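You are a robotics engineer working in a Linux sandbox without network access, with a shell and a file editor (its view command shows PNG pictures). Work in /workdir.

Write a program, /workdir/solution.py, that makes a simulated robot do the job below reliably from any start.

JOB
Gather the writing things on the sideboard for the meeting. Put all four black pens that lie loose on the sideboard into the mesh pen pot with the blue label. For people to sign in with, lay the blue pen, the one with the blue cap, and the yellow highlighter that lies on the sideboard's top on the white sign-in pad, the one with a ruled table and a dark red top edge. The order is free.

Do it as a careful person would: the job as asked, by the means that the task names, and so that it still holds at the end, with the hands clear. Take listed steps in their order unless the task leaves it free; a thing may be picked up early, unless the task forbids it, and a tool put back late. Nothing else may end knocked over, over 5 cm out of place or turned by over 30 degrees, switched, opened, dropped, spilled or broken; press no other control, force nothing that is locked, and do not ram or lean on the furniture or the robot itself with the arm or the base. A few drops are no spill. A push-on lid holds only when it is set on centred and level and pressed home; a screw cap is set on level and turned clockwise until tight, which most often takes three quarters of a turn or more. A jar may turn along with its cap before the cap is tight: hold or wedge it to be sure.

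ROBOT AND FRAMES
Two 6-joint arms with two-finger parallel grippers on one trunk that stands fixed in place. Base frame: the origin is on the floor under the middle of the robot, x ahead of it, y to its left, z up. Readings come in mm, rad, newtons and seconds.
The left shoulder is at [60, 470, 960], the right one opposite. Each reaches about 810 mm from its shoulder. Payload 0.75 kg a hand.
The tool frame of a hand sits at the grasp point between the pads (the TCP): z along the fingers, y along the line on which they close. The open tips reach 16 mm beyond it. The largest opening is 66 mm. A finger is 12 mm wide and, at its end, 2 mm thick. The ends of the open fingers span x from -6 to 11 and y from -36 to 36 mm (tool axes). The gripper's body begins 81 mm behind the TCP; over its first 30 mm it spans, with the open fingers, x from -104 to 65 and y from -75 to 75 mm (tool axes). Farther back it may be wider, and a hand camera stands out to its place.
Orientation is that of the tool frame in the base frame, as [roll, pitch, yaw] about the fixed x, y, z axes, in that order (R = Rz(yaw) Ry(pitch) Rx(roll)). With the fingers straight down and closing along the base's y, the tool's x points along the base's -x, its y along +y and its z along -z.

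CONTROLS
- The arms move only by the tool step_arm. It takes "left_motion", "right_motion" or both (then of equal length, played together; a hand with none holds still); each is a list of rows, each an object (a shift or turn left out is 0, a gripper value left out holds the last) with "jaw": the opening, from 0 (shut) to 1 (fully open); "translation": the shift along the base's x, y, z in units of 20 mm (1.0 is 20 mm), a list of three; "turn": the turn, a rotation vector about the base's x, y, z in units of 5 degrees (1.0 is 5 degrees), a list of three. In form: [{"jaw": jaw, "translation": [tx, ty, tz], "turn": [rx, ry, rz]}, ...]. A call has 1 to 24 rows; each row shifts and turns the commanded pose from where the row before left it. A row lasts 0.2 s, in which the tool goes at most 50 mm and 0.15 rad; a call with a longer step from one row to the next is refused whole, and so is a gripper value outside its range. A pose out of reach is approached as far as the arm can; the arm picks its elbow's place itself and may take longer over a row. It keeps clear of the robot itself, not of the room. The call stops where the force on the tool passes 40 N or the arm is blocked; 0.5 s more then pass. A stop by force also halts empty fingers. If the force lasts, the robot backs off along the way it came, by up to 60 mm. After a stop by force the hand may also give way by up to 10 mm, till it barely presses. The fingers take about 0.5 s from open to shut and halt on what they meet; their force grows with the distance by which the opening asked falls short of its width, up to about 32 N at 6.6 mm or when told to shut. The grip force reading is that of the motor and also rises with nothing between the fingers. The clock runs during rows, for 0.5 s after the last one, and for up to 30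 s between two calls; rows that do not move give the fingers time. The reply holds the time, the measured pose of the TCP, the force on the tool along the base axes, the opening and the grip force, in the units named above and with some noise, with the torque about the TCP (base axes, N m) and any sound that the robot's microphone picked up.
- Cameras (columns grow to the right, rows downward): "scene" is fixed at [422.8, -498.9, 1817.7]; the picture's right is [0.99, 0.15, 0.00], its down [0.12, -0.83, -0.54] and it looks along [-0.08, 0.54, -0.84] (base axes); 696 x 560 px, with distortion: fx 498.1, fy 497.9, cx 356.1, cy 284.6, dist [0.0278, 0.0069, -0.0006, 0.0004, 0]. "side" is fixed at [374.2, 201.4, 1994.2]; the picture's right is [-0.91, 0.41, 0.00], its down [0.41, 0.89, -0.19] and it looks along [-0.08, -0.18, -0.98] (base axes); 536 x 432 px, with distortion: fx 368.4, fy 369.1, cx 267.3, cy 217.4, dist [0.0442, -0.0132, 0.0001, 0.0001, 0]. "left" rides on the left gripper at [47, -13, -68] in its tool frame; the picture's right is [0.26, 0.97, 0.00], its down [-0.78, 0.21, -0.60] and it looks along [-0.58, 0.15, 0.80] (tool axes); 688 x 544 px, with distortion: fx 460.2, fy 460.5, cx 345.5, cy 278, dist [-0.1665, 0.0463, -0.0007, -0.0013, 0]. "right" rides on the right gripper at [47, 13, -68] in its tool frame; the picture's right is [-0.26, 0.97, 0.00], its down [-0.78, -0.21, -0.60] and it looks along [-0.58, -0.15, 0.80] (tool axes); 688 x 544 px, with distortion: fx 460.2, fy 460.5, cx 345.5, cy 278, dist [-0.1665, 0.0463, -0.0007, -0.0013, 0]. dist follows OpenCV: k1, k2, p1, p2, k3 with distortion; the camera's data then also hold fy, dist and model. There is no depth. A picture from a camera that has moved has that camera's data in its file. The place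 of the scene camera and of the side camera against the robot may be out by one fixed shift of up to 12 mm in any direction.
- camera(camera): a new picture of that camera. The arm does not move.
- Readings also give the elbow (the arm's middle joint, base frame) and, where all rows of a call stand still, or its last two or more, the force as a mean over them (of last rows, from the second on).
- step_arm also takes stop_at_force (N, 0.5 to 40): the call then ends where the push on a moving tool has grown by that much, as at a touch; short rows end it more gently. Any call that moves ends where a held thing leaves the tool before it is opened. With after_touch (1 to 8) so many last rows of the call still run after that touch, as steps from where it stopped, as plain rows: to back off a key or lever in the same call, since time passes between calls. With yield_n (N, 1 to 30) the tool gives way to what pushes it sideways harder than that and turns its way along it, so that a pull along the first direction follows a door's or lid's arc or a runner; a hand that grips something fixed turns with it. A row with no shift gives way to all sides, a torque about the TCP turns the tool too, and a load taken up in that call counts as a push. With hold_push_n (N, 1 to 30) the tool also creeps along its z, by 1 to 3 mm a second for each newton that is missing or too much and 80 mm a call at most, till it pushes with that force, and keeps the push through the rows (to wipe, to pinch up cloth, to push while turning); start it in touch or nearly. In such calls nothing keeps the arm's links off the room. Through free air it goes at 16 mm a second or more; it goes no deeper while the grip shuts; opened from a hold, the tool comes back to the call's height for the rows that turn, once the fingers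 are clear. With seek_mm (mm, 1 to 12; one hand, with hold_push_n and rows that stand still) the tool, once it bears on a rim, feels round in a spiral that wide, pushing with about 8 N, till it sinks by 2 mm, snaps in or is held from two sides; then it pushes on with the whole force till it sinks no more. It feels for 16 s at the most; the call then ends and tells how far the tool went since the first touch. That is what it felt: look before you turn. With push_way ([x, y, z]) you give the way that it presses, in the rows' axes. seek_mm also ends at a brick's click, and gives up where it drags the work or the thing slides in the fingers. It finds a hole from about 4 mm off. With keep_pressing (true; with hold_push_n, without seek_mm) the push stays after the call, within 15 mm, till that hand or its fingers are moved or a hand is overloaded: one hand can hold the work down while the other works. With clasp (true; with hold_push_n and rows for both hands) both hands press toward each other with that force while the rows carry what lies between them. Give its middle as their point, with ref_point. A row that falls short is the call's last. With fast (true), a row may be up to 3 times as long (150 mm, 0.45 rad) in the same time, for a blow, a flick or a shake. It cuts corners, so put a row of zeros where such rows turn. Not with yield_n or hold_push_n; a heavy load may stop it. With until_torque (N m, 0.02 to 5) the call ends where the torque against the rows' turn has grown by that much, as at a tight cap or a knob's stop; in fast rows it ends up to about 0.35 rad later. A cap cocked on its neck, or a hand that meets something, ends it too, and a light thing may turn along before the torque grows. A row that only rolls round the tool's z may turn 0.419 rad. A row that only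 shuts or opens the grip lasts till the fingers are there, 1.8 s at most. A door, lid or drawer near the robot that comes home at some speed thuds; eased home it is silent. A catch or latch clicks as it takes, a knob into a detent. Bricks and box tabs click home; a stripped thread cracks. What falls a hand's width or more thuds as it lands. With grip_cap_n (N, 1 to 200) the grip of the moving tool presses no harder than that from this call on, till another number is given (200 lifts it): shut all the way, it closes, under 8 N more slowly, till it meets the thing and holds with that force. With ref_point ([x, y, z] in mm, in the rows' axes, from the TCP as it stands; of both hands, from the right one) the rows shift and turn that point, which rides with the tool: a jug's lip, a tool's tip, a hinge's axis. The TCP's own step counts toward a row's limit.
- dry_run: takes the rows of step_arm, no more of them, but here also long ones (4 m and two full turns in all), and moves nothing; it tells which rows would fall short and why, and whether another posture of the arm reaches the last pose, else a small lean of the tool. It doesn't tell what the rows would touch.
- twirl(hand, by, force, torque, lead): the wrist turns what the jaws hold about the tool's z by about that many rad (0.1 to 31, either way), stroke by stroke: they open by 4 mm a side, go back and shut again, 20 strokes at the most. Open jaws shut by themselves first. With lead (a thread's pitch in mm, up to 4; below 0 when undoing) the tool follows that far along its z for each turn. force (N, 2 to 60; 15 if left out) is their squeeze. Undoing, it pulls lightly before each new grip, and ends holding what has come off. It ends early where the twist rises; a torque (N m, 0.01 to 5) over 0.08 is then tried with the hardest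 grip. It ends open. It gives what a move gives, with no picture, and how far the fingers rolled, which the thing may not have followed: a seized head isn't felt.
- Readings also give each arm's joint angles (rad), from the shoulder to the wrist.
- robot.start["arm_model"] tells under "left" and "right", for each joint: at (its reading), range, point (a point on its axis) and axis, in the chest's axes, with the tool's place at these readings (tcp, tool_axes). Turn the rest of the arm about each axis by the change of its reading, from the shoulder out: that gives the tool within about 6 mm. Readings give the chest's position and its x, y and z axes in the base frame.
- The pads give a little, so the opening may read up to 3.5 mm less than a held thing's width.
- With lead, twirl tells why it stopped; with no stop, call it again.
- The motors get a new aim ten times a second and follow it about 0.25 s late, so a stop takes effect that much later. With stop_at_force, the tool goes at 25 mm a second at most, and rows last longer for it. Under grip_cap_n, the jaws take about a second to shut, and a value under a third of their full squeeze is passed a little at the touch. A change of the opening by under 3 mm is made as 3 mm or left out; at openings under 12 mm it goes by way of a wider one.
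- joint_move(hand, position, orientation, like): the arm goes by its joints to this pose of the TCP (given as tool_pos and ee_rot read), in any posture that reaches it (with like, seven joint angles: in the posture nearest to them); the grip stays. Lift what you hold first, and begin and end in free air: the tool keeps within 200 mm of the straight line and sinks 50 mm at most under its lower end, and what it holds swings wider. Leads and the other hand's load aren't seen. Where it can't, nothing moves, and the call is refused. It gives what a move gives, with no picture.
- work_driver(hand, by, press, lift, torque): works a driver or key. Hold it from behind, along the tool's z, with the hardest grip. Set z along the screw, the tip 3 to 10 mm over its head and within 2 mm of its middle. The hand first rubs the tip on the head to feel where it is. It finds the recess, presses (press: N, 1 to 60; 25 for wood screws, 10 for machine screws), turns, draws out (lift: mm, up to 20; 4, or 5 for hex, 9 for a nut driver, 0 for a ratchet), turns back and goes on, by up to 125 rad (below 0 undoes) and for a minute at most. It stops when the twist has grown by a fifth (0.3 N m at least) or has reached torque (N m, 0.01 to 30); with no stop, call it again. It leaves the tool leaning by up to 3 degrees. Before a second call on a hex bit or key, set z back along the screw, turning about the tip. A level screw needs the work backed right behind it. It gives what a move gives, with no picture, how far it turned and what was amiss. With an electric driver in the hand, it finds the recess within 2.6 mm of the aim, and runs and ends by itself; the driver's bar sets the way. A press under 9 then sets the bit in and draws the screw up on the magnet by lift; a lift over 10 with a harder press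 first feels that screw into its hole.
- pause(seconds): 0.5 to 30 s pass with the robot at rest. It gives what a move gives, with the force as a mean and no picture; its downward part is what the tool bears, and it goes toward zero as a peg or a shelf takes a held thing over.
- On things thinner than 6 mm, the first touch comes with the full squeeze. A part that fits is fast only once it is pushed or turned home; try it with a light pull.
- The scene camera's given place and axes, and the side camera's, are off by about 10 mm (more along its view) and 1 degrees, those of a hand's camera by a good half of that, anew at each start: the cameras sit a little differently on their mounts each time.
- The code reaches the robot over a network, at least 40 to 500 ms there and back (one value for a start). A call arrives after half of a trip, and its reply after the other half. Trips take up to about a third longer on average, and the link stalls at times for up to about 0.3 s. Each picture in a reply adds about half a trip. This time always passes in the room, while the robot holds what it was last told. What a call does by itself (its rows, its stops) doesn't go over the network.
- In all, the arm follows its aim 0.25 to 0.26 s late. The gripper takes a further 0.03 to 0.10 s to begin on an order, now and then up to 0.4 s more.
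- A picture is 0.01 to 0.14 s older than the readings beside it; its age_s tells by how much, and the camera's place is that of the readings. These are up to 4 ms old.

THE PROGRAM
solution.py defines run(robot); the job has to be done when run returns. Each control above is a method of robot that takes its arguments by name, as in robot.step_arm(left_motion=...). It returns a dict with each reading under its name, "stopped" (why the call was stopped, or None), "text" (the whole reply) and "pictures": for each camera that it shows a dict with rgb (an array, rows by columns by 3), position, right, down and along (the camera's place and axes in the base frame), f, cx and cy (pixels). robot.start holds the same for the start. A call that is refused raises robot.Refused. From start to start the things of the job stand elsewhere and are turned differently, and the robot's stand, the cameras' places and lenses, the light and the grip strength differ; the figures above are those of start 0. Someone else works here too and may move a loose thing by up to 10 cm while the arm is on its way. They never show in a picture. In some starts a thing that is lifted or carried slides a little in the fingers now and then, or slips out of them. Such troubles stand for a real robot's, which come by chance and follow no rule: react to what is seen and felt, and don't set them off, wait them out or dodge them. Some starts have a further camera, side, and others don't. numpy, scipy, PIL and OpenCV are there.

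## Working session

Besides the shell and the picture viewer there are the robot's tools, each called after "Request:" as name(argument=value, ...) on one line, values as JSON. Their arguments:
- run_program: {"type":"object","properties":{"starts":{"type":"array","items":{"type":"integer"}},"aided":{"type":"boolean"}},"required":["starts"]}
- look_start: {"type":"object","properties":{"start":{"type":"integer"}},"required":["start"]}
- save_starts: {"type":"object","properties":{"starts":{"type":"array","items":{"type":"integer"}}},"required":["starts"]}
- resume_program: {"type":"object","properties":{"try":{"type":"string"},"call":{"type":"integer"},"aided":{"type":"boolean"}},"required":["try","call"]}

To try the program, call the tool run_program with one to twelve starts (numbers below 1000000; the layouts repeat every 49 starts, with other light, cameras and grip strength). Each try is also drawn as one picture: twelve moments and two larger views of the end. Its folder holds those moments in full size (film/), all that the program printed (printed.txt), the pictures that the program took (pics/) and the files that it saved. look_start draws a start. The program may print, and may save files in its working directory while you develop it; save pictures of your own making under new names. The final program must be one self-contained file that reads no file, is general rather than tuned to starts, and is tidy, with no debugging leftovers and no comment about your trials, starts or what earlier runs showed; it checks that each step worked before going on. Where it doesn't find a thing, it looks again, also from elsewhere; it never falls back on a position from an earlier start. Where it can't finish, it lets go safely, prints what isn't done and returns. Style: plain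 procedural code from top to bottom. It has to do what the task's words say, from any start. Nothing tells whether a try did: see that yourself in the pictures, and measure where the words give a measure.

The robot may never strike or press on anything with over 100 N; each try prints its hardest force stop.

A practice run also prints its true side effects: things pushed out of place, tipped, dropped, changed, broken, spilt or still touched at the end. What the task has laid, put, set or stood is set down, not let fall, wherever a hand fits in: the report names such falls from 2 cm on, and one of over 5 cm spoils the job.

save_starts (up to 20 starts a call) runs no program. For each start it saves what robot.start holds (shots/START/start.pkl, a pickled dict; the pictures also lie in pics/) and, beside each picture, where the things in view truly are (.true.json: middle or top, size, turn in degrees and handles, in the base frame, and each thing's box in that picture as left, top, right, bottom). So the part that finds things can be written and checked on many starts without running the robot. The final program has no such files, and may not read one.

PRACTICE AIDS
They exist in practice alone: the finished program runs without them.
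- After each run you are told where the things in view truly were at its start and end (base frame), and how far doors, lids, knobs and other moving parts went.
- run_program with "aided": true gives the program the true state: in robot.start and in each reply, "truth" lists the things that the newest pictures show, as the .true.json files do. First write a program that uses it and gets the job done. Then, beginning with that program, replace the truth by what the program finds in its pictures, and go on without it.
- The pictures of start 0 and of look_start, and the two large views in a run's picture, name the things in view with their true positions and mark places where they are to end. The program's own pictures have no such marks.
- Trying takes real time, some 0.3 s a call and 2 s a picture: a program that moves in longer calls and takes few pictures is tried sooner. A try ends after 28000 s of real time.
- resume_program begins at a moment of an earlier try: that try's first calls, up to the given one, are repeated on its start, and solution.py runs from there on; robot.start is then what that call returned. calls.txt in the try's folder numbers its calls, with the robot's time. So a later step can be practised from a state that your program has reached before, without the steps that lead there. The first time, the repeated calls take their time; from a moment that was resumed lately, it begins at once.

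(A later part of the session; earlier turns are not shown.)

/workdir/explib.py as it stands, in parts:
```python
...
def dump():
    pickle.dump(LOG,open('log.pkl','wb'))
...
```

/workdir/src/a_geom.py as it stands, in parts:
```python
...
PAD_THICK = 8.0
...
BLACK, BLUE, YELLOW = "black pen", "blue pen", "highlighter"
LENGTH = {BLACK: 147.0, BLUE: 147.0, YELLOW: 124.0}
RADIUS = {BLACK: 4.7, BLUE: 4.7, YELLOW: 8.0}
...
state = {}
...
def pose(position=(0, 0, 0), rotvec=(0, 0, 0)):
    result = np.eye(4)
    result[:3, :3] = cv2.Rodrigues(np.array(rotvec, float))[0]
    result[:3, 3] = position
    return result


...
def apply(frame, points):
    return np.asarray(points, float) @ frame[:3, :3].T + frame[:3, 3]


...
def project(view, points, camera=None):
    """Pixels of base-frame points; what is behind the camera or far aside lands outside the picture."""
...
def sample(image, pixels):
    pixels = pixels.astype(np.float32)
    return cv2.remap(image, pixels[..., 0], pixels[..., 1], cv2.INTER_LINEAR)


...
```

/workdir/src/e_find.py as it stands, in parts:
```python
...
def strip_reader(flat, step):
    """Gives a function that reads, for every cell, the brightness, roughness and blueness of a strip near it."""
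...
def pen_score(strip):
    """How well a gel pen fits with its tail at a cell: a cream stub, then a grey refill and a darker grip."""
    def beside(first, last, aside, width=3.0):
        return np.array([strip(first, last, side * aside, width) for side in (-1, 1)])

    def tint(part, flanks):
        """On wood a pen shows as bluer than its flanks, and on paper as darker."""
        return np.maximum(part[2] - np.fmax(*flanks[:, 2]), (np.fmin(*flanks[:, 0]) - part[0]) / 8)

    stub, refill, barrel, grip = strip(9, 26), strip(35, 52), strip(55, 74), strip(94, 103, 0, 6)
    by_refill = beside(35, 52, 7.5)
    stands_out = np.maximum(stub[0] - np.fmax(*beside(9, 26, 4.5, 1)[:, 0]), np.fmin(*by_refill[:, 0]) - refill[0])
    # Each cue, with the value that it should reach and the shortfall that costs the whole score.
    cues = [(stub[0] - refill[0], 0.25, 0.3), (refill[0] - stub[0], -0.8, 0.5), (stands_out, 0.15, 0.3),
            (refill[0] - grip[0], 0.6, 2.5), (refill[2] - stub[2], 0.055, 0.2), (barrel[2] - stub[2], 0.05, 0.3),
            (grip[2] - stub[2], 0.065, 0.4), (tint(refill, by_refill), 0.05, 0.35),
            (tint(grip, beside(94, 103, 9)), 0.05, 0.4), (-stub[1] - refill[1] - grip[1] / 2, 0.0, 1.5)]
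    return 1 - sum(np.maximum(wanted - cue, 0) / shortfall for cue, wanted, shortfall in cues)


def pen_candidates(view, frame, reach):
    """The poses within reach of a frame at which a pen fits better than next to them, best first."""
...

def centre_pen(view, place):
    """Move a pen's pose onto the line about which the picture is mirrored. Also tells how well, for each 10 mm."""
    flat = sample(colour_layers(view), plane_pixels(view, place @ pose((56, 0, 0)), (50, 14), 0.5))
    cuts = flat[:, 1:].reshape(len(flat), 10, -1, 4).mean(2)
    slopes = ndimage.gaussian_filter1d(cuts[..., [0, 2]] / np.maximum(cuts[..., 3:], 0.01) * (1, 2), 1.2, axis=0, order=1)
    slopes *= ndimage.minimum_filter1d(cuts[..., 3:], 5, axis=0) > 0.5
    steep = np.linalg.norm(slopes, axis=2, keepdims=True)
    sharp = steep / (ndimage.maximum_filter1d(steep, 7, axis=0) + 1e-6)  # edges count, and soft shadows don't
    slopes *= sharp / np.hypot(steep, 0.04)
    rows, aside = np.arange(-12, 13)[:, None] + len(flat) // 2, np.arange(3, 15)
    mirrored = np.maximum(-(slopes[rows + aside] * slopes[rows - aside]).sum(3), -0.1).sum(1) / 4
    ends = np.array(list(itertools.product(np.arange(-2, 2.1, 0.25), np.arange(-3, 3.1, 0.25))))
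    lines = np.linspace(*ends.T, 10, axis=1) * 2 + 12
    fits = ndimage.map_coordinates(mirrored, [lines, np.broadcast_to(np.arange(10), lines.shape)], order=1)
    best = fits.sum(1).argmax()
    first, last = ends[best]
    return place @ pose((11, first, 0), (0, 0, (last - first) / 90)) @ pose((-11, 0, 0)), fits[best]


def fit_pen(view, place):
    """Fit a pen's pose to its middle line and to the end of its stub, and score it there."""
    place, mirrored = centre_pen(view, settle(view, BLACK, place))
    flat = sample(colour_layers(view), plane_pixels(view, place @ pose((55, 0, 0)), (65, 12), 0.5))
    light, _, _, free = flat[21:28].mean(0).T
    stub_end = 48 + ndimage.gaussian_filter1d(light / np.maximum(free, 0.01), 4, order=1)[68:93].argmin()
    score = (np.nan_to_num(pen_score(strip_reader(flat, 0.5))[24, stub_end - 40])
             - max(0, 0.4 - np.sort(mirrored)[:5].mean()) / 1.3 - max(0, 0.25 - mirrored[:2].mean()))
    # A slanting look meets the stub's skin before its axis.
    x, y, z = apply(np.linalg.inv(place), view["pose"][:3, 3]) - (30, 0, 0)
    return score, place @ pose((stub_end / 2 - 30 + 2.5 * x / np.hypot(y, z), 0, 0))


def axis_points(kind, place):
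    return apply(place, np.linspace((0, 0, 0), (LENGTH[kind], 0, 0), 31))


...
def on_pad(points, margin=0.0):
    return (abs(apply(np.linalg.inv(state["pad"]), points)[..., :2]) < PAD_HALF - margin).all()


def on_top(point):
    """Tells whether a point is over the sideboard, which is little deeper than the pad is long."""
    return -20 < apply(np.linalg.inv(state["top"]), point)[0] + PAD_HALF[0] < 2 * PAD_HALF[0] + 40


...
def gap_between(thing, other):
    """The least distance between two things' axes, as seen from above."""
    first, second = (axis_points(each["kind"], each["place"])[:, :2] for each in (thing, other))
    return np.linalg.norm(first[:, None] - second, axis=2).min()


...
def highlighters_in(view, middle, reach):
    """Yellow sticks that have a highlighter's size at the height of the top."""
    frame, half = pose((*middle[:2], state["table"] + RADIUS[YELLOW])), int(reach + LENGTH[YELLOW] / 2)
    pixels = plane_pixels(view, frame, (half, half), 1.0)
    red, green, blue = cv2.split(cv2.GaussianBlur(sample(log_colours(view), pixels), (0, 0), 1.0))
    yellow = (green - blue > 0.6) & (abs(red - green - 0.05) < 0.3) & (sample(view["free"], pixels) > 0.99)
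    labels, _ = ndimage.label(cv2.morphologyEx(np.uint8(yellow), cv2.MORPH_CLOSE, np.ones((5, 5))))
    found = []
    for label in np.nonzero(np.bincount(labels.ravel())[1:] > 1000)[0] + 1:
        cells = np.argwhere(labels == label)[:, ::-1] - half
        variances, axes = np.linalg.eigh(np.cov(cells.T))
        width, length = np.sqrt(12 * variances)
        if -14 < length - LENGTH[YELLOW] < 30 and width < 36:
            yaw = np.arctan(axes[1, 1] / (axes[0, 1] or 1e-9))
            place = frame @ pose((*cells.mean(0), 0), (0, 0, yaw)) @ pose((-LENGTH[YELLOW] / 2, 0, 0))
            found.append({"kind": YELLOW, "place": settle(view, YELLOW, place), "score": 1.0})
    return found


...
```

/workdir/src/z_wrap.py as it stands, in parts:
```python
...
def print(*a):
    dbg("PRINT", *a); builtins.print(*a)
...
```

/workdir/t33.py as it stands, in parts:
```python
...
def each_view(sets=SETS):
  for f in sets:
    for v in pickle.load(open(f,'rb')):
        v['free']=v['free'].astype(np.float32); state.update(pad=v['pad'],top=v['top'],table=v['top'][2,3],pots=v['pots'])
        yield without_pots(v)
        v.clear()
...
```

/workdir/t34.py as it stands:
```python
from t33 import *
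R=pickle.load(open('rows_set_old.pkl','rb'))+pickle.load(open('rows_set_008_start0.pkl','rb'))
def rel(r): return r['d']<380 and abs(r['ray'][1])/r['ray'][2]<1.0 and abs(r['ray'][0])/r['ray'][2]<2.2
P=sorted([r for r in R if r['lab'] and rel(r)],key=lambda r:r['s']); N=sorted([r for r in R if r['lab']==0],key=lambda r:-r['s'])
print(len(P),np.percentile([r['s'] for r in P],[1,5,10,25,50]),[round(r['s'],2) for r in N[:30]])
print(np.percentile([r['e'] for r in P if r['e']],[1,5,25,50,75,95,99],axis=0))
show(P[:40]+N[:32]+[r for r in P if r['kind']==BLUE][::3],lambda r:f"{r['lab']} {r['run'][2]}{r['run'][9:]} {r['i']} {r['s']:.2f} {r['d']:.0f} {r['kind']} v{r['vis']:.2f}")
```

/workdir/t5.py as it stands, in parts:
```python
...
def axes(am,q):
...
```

View /workdir/v/a.png

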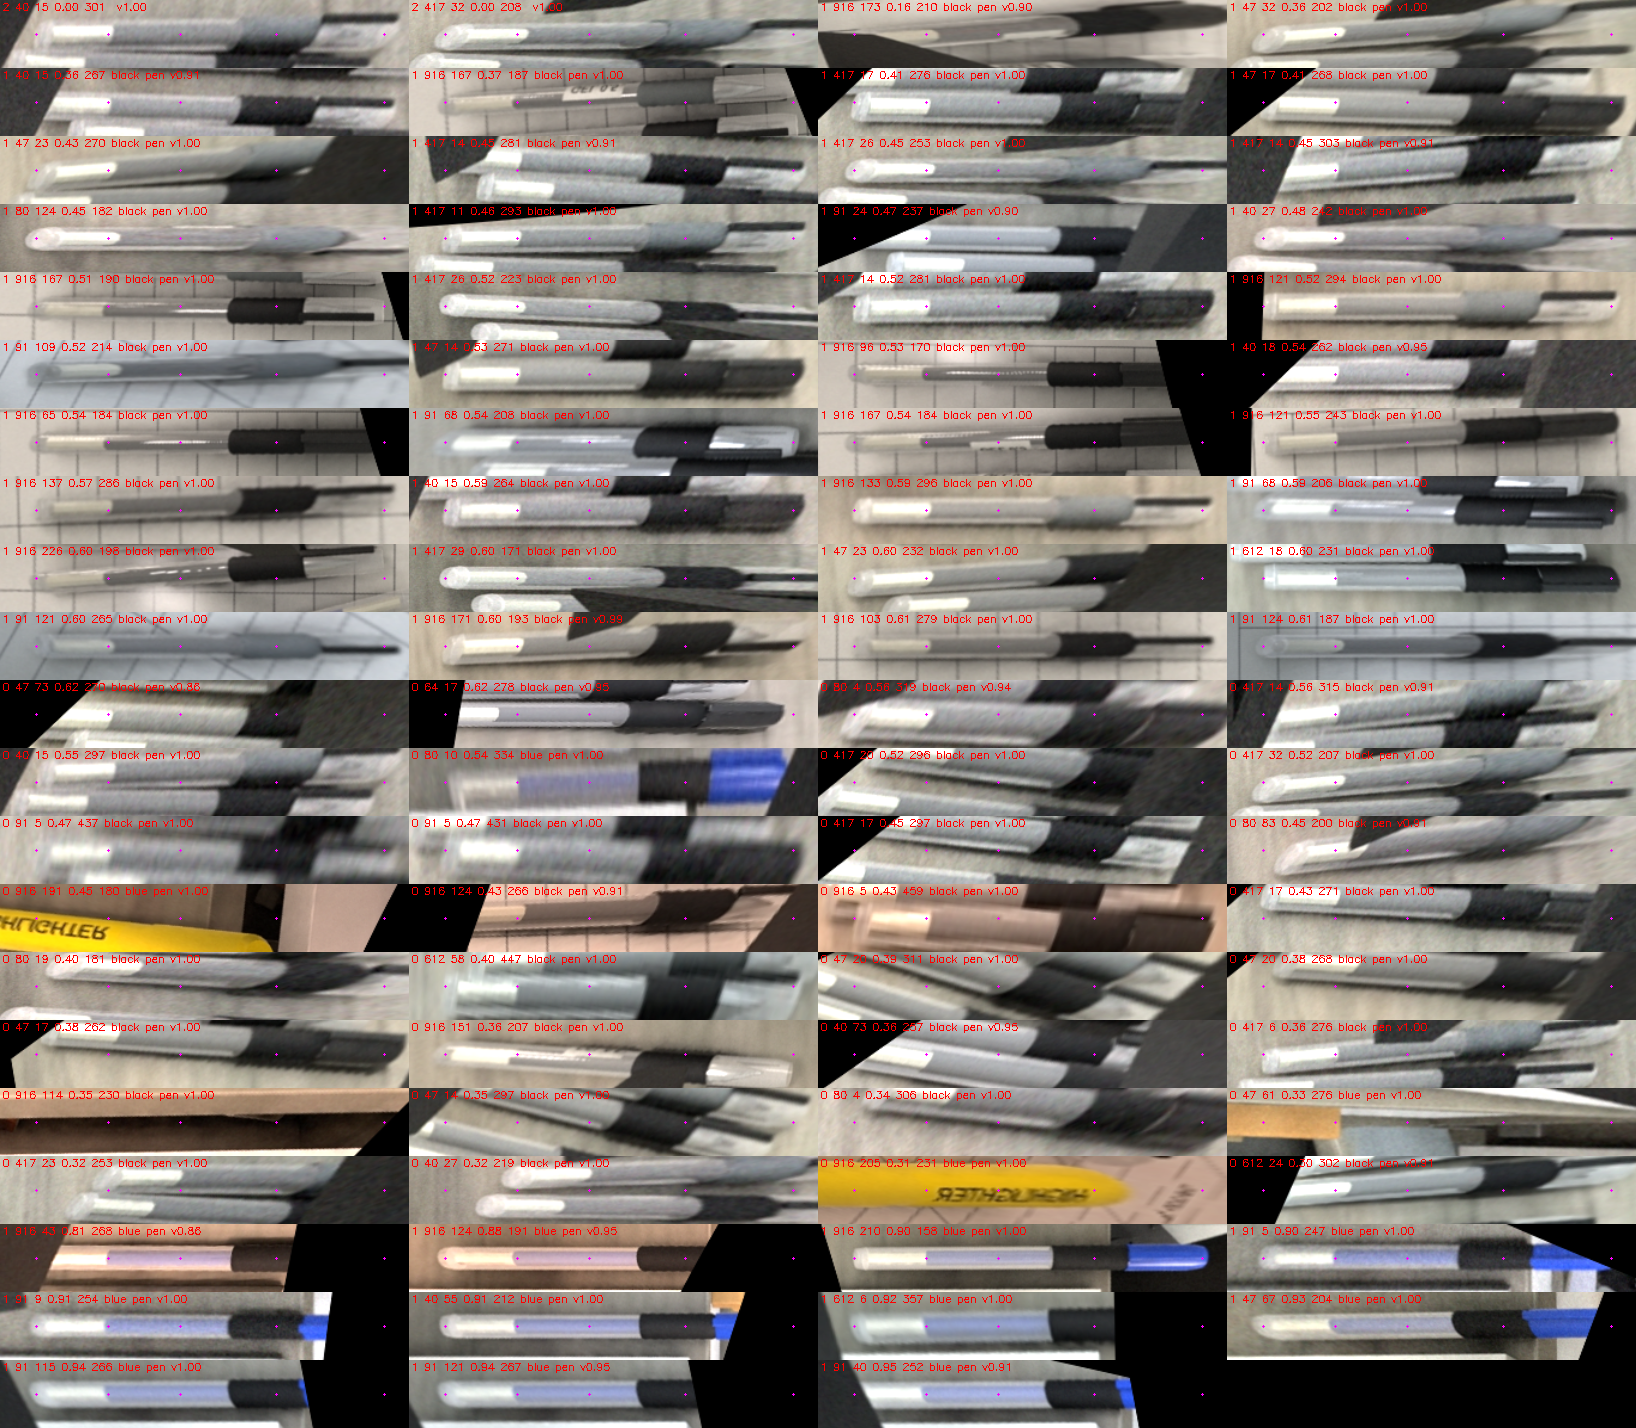

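```bash
cd /workdir; python - <<'EOF'
s=open('src/e_find.py').read()
s=s.replace('''    cues = [(stub[0] - refill[0], 0.25, 0.3), (refill[0] - stub[0], -0.8, 0.5), (stands_out, 0.15, 0.3),
            (refill[0] - grip[0], 0.6, 2.5), (refill[2] - stub[2], 0.055, 0.2), (barrel[2] - stub[2], 0.05, 0.3),
            (grip[2] - stub[2], 0.065, 0.4), (tint(refill, by_refill), 0.05, 0.35),
''','''    cues = [(stub[0] - refill[0], 0.25, 0.3), (refill[0] - stub[0], -0.8, 0.5), (stands_out, 0.15, 0.3),
            (refill[0] - grip[0], 0.6, 2.5), (refill[2] - stub[2], 0.055, 0.2), (barrel[2] - stub[2], 0.05, 0.3),
            (grip[2] - stub[2], 0.065, 0.4), (stub[2] - grip[2], -0.3, 0.3), (tint(refill, by_refill), 0.05, 0.35),
''')
open('src/e_find.py','w').write(s)
EOF
cat > t36.py <<'EOF'
from t33 import *
C={}
for v in each_view(sys.argv[1:]):
    cam=v['pose'][:3,3]; ray=v['pose'][:3,:3]@np.array([0,-0.05,1])
    if ray[2]>-0.3: continue
    mid=cam+ray*(state['table']-cam[2])/ray[2]
    if np.linalg.norm(mid-cam)>400: continue
    C[v['run'],v['hand'],v['i']]=(mid,pen_candidates(v,pose((*mid[:2],state["table"] + RADIUS[BLACK] + PAD_THICK * on_pad(mid))),180))
pickle.dump(C,open('cand_'+sys.argv[1],'wb'))
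EOF
cat > t37.py <<'EOF'
from t33 import *
import dev
C={**pickle.load(open('cand_set_old.pkl','rb')),**pickle.load(open('cand_set_008_start0.pkl','rb'))}
src=open('src/e_find.py').read(); a=src.index('def centre_pen'); b=src.index('def axis_points')
power,floor,rng=sys.argv[1:4]
code=src[a:b].replace('slopes *= sharp /',f'slopes *= sharp ** {power} /').replace('steep, 0.04',f'steep, {floor}').replace('return score, place @','return np.nan_to_num(pen_score(strip_reader(flat, 0.5))[24, stub_end - 40]), mirrored, place @')
if rng=='1': code=code.replace('np.arange(-2, 2.1, 0.25), np.arange(-3, 3.1, 0.25)','np.arange(-3, 3.1, 0.25), np.arange(-4.5, 4.6, 0.25)')
exec(code,dev.__dict__)
out=[]
for v in each_view():
    k=v['run'],v['hand'],v['i']
    if k not in C: continue
    mid,cs=C[k]; cam=v['pose'][:3,3]; pens=[]
    for t in v['pens']:
        ray=apply(np.linalg.inv(t),cam)-(60,0,0)
        ok=np.linalg.norm(ray)<380 and abs(ray[1])/ray[2]<0.8 and abs(ray[0])/ray[2]<2.2 and sample(v['free'],project(v,axis_points(BLACK,t))[None])[0][1:23].min()>0.99 and np.linalg.norm(t[:2,3]-mid[:2])<175
        pens.append((t,ok,on_pad(apply(t,(60,0,0)))))
    out.append((k,pens,cam,[f for f in (dev.fit_pen(v,p) for p in cs) if on_top(apply(f[2],(70,0,0)))]))
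pickle.dump(out,open(f'fits_{power}_{floor}_{rng}.pkl','wb'))
EOF
cat > t38.py <<'EOF'
from dev import *
for f in sorted(glob.glob('fits_*.pkl')):
  D=pickle.load(open(f,'rb')); typ=np.median([max(fs,key=lambda x:x[0]+x[1].mean())[1].mean() for k,pens,cam,fs in D if fs and any(p[1] for p in pens)])
  for name,fn in (('a',lambda s,m:s-max(0,0.7-np.sort(m)[:5].mean())/2.2-max(0,0.5-m[:2].mean())/1.8),('b',lambda s,m:s+0.5*(m.mean()-1)),('c',lambda s,m:s+0.5*(np.minimum(m,1.2).mean()-1)-max(0,0.3-m[:2].mean())),('d',lambda s,m:s+0.9*(np.minimum(m,1.2).mean()-1))):
    E=[];S=[];N=[];miss=0
    for k,pens,cam,fs in D:
        kept=[]
        for s,p in sorted(((fn(s,m/typ),p) for s,m,p in fs),key=lambda x:-x[0]):
            pen=dict(kind=BLACK,place=p,s=s)
            if s>-0.1 and all(gap_between(pen,o)>5.5 for o in kept): kept.append(pen)
        for t,ok,pad in pens:
            for pen in kept:
                e=apply(np.linalg.inv(t),apply(pen['place'],[(20,0,0),(100,0,0)]))-[(20,0,0),(100,0,0)]
                if (abs(e[:,:2])<(12,9)).all():
                    pen['m']=1
                    if ok: E.append((e[0,1],e[1,1]-e[0,1],pad)); S.append((pen['s'],pad))
                    break
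            else: miss+=ok
        N+=[p['s'] for p in kept if 'm' not in p and np.linalg.norm(cam-p['place'][:3,3])<380]
    E=np.array(E); S=np.array(S); pad=E[:,2]>0
    print(f,name,round(typ,2),'miss',miss,'yaw>2/3.5: wood',(abs(E[~pad,1])>2).sum(),(abs(E[~pad,1])>3.5).sum(),'pad',(abs(E[pad,1])>2).sum(),(abs(E[pad,1])>3.5).sum(),'sd',E[~pad,0].std().round(2),E[pad,0].std().round(2),'low',np.sort(S[~pad,0])[:3],np.sort(S[pad,0])[:3],'neg',np.sort(N)[::-1][:6])
EOF
export OMP_NUM_THREADS=1; python t36.py set_old.pkl & python t36.py set_008_start0.pkl set_009_start1.pkl set_009_start16.pkl; wait
(python t37.py 0 0.04 0; python t37.py 1 0.04 0; python t37.py 0 0.1 0 ) & (python t37.py 0 0.04 1; python t37.py 0.5 0.06 1; python t37.py 0 0.1 1 ); wait; python t38.py
```

```text
fits_0.5_0.06_1.pkl a 0.66 miss 1 yaw>2/3.5: wood 3 1 pad 5 3 sd 0.96 0.59 low [0.29 0.43 0.45] [0.28 0.37 0.38] neg [0.42 0.39 0.36 0.33 0.33 0.33]
fits_0.5_0.06_1.pkl b 0.66 miss 2 yaw>2/3.5: wood 3 1 pad 5 1 sd 0.96 0.6 low [0.23 0.39 0.4 ] [0.32 0.39 0.41] neg [0.61 0.57 0.53 0.53 0.51 0.51]
fits_0.5_0.06_1.pkl c 0.66 miss 1 yaw>2/3.5: wood 3 1 pad 9 4 sd 0.96 0.72 low [0.23 0.39 0.4 ] [0.27 0.39 0.39] neg [0.61 0.5  0.44 0.42 0.42 0.4 ]
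fits_0.5_0.06_1.pkl d 0.66 miss 2 yaw>2/3.5: wood 3 1 pad 5 2 sd 0.96 0.62 low [0.16 0.18 0.2 ] [0.11 0.2  0.21] neg [0.41 0.39 0.35 0.33 0.33 0.32]Traceback (most recent call last):
  File "/workdir/t38.py", line 3, in <module>
    D=pickle.load(open(f,'rb')); typ=np.median([max(fs,key=lambda x:x[0]+x[1].mean())[1].mean() for k,pens,cam,fs in D if fs and any(p[1] for p in pens)])
                                                                                                    ^^^^^^^^^^^^^
ValueError: too many values to unpack (expected 4)
```

```bash
cd /workdir; ls -la fits_*; sed -i "s/glob.glob('fits_\*.pkl')/glob.glob('fits_*_*_[01].pkl')/" t38.py; python t38.py
```

```text
-rw-r--r-- 1 agent agent 3020902 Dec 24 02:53 fits_0.5_0.06_1.pkl
-rw-r--r-- 1 agent agent  608975 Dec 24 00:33 fits_004_start0.pkl
-rw-r--r-- 1 agent agent  669543 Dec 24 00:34 fits_004_start7.pkl
-rw-r--r-- 1 agent agent 3018032 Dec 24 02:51 fits_0_0.04_0.pkl
-rw-r--r-- 1 agent agent 3023772 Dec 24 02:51 fits_0_0.04_1.pkl
-rw-r--r-- 1 agent agent 3016301 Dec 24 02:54 fits_0_0.1_0.pkl
-rw-r--r-- 1 agent agent 3019180 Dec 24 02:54 fits_0_0.1_1.pkl
-rw-r--r-- 1 agent agent 3016588 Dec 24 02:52 fits_1_0.04_0.pkl
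fits_0.5_0.06_1.pkl a 0.66 miss 1 yaw>2/3.5: wood 3 1 pad 5 3 sd 0.96 0.59 low [0.29 0.43 0.45] [0.28 0.37 0.38] neg [0.42 0.39 0.36 0.33 0.33 0.33]
fits_0.5_0.06_1.pkl b 0.66 miss 2 yaw>2/3.5: wood 3 1 pad 5 1 sd 0.96 0.6 low [0.23 0.39 0.4 ] [0.32 0.39 0.41] neg [0.61 0.57 0.53 0.53 0.51 0.51]
fits_0.5_0.06_1.pkl c 0.66 miss 1 yaw>2/3.5: wood 3 1 pad 9 4 sd 0.96 0.72 low [0.23 0.39 0.4 ] [0.27 0.39 0.39] neg [0.61 0.5  0.44 0.42 0.42 0.4 ]
fits_0.5_0.06_1.pkl d 0.66 miss 2 yaw>2/3.5: wood 3 1 pad 5 2 sd 0.96 0.62 low [0.16 0.18 0.2 ] [0.11 0.2  0.21] neg [0.41 0.39 0.35 0.33 0.33 0.32]
fits_0_0.04_0.pkl a 1.25 miss 0 yaw>2/3.5: wood 5 3 pad 7 4 sd 0.98 0.77 low [0.35 0.45 0.46] [0.39 0.4  0.41] neg [0.57 0.51 0.43 0.42 0.41 0.41]
fits_0_0.04_0.pkl b 1.25 miss 0 yaw>2/3.5: wood 4 3 pad 7 4 sd 0.96 0.69 low [0.3  0.42 0.44] [0.33 0.41 0.42] neg [0.58 0.57 0.55 0.53 0.52 0.51]
fits_0_0.04_0.pkl c 1.25 miss 0 yaw>2/3.5: wood 4 3 pad 7 3 sd 0.97 0.77 low [0.3  0.42 0.44] [0.33 0.39 0.41] neg [0.53 0.48 0.45 0.44 0.43 0.43]
fits_0_0.04_0.pkl d 1.25 miss 1 yaw>2/3.5: wood 3 2 pad 7 4 sd 0.97 0.74 low [0.2  0.24 0.27] [0.09 0.23 0.24] neg [0.43 0.42 0.42 0.4  0.4  0.39]
fits_0_0.04_1.pkl a 1.25 miss 0 yaw>2/3.5: wood 4 2 pad 9 4 sd 0.96 0.58 low [-0.1   0.33  0.45] [0.4  0.4  0.41] neg [0.56 0.52 0.46 0.44 0.4  0.4 ]
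fits_0_0.04_1.pkl b 1.25 miss 1 yaw>2/3.5: wood 5 3 pad 6 2 sd 0.96 0.6 low [0.3  0.42 0.44] [0.35 0.41 0.43] neg [0.58 0.57 0.55 0.54 0.53 0.52]
fits_0_0.04_1.pkl c 1.25 miss 1 yaw>2/3.5: wood 4 3 pad 8 3 sd 0.96 0.58 low [0.3  0.42 0.44] [0.35 0.36 0.38] neg [0.53 0.52 0.51 0.45 0.45 0.44]
fits_0_0.04_1.pkl d 1.25 miss 2 yaw>2/3.5: wood 4 3 pad 7 2 sd 0.97 0.55 low [0.2  0.24 0.27] [0.16 0.24 0.25] neg [0.43 0.41 0.41 0.4  0.39 0.39]
fits_0_0.1_0.pkl a 0.6 miss 0 yaw>2/3.5: wood 2 1 pad 8 6 sd 0.95 0.56 low [0.33 0.41 0.41] [0.17 0.2  0.22] neg [0.4  0.33 0.32 0.29 0.28 0.26]
fits_0_0.1_0.pkl b 0.6 miss 0 yaw>2/3.5: wood 4 1 pad 5 1 sd 0.96 0.59 low [0.26 0.34 0.35] [0.27 0.3  0.32] neg [0.64 0.53 0.49 0.48 0.46 0.46]
fits_0_0.1_0.pkl c 0.6 miss 0 yaw>2/3.5: wood 3 1 pad 7 4 sd 0.97 0.61 low [0.26 0.34 0.35] [0.14 0.2  0.21] neg [0.39 0.39 0.38 0.38 0.29 0.28]
fits_0_0.1_0.pkl d 0.6 miss 2 yaw>2/3.5: wood 3 0 pad 5 1 sd 0.98 0.61 low [0.08 0.13 0.24] [-0.02  0.05  0.07] neg [0.42 0.34 0.34 0.3  0.26 0.26]
fits_0_0.1_1.pkl a 0.6 miss 1 yaw>2/3.5: wood 4 1 pad 6 2 sd 0.97 0.52 low [0.29 0.41 0.41] [0.17 0.2  0.24] neg [0.4  0.38 0.3  0.3  0.29 0.29]
fits_0_0.1_1.pkl b 0.6 miss 1 yaw>2/3.5: wood 4 1 pad 4 1 sd 0.96 0.7 low [-0.1   0.22  0.34] [0.27 0.3  0.32] neg [0.66 0.53 0.49 0.47 0.46 0.46]
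fits_0_0.1_1.pkl c 0.6 miss 1 yaw>2/3.5: wood 4 1 pad 5 2 sd 0.96 0.57 low [0.22 0.34 0.35] [0.14 0.16 0.23] neg [0.41 0.41 0.38 0.35 0.33 0.28]
fits_0_0.1_1.pkl d 0.6 miss 3 yaw>2/3.5: wood 4 1 pad 3 1 sd 0.96 0.7 low [0.08 0.13 0.24] [0.02 0.05 0.07] neg [0.37 0.33 0.32 0.31 0.26 0.25]
fits_1_0.04_0.pkl a 0.62 miss 0 yaw>2/3.5: wood 5 3 pad 6 4 sd 0.95 0.69 low [0.34 0.44 0.46] [0.35 0.45 0.45] neg [0.52 0.5  0.4  0.37 0.36 0.36]
fits_1_0.04_0.pkl b 0.62 miss 0 yaw>2/3.5: wood 4 2 pad 6 2 sd 0.95 0.64 low [0.32 0.42 0.43] [0.33 0.42 0.45] neg [0.58 0.58 0.55 0.54 0.54 0.54]
fits_1_0.04_0.pkl c 0.62 miss 0 yaw>2/3.5: wood 4 2 pad 5 2 sd 0.95 0.68 low [0.32 0.42 0.43] [0.33 0.42 0.45] neg [0.54 0.49 0.48 0.47 0.44 0.42]
fits_1_0.04_0.pkl d 0.62 miss 1 yaw>2/3.5: wood 4 2 pad 6 1 sd 0.96 0.69 low [0.21 0.21 0.24] [0.1  0.22 0.28] neg [0.45 0.42 0.41 0.41 0.39 0.36]
```

```bash
cd /workdir; python - <<'EOF'
s=open('src/e_find.py').read()
s=s.replace('''    slopes *= ndimage.minimum_filter1d(cuts[..., 3:], 5, axis=0) > 0.5
    steep = np.linalg.norm(slopes, axis=2, keepdims=True)
    sharp = steep / (ndimage.maximum_filter1d(steep, 7, axis=0) + 1e-6)  # edges count, and soft shadows don't
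    slopes *= sharp / np.hypot(steep, 0.04)
''','''    slopes /= np.hypot(np.linalg.norm(slopes, axis=2, keepdims=True), 0.07)
    slopes *= ndimage.minimum_filter1d(cuts[..., 3:], 5, axis=0) > 0.5
''')
s=s.replace('''[24, stub_end - 40])
             - max(0, 0.4 - np.sort(mirrored)[:5].mean()) / 1.3 - max(0, 0.25 - mirrored[:2].mean()))''','''[24, stub_end - 40]) + (mirrored.mean() - 0.8) / 4
             - max(0, 0.5 - np.sort(mirrored)[:5].mean()) / 2 - max(0, 0.3 - mirrored[:2].mean()))''')
s=s.replace('''        if -14 < length - LENGTH[YELLOW] < 30 and width < 36:
            yaw = np.arctan(axes[1, 1] / (axes[0, 1] or 1e-9))
            place = frame @ pose((*cells.mean(0), 0), (0, 0, yaw)) @ pose((-LENGTH[YELLOW] / 2, 0, 0))
''','''        yaw = np.arctan(axes[1, 1] / (axes[0, 1] or 1e-9))
        place = frame @ pose((*cells.mean(0), 0), (0, 0, yaw)) @ pose((-LENGTH[YELLOW] / 2, 0, 0))
        x, y, z = abs(apply(np.linalg.inv(place), view["pose"][:3, 3]) - (LENGTH[YELLOW] / 2, 0, 0))
        if -14 < length - LENGTH[YELLOW] < 22 + 20 * x / z and width < 26 + 16 * y / z:
''')
open('src/e_find.py','w').write(s)
EOF
export OMP_NUM_THREADS=1; python t33.py set_old.pkl & python t33.py set_008_start0.pkl set_009_start1.pkl set_009_start16.pkl; wait; python t34.py; ls shots/16/pics; python - <<'EOF'
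import cv2,numpy as np
a=cv2.imread('/workdir/shots/16/pics/000_scene.png'); cv2.imwrite('/workdir/v/b.png',cv2.resize(a,None,fx=2,fy=2,interpolation=cv2.INTER_CUBIC))
EOF
```

```text
1.4638252258300781 [11, 134, 2]
1.3022863864898682 [16, 115, 2]
230 [0.23 0.35 0.41 0.6  0.81] [np.float64(0.67), np.float64(0.49), np.float64(0.48), np.float64(0.46), np.float64(0.46), np.float64(0.42), np.float64(0.41), np.float64(0.37), np.float64(0.36), np.float64(0.36), np.float64(0.35), np.float64(0.3), np.float64(0.28), np.float64(0.27), np.float64(0.27), np.float64(0.27), np.float64(0.27), np.float64(0.25), np.float64(0.25), np.float64(0.24), np.float64(0.22), np.float64(0.21), np.float64(0.2), np.float64(0.18), np.float64(0.18), np.float64(0.17), np.float64(0.16)]
[[-2.44 -2.88 -2.38]
 [-1.97 -1.99 -1.08]
 [-0.37 -0.83 -0.06]
 [ 0.44 -0.19  0.19]
 [ 0.81  0.46  0.86]
 [ 1.49  1.13  2.59]
 [ 3.25  1.91  5.61]]
000_left.json
000_left.png
000_left.true.json
000_right.json
000_right.png
000_right.true.json
000_scene.json
000_scene.png
000_scene.true.json
000_side.json
000_side.png
000_side.true.json
```

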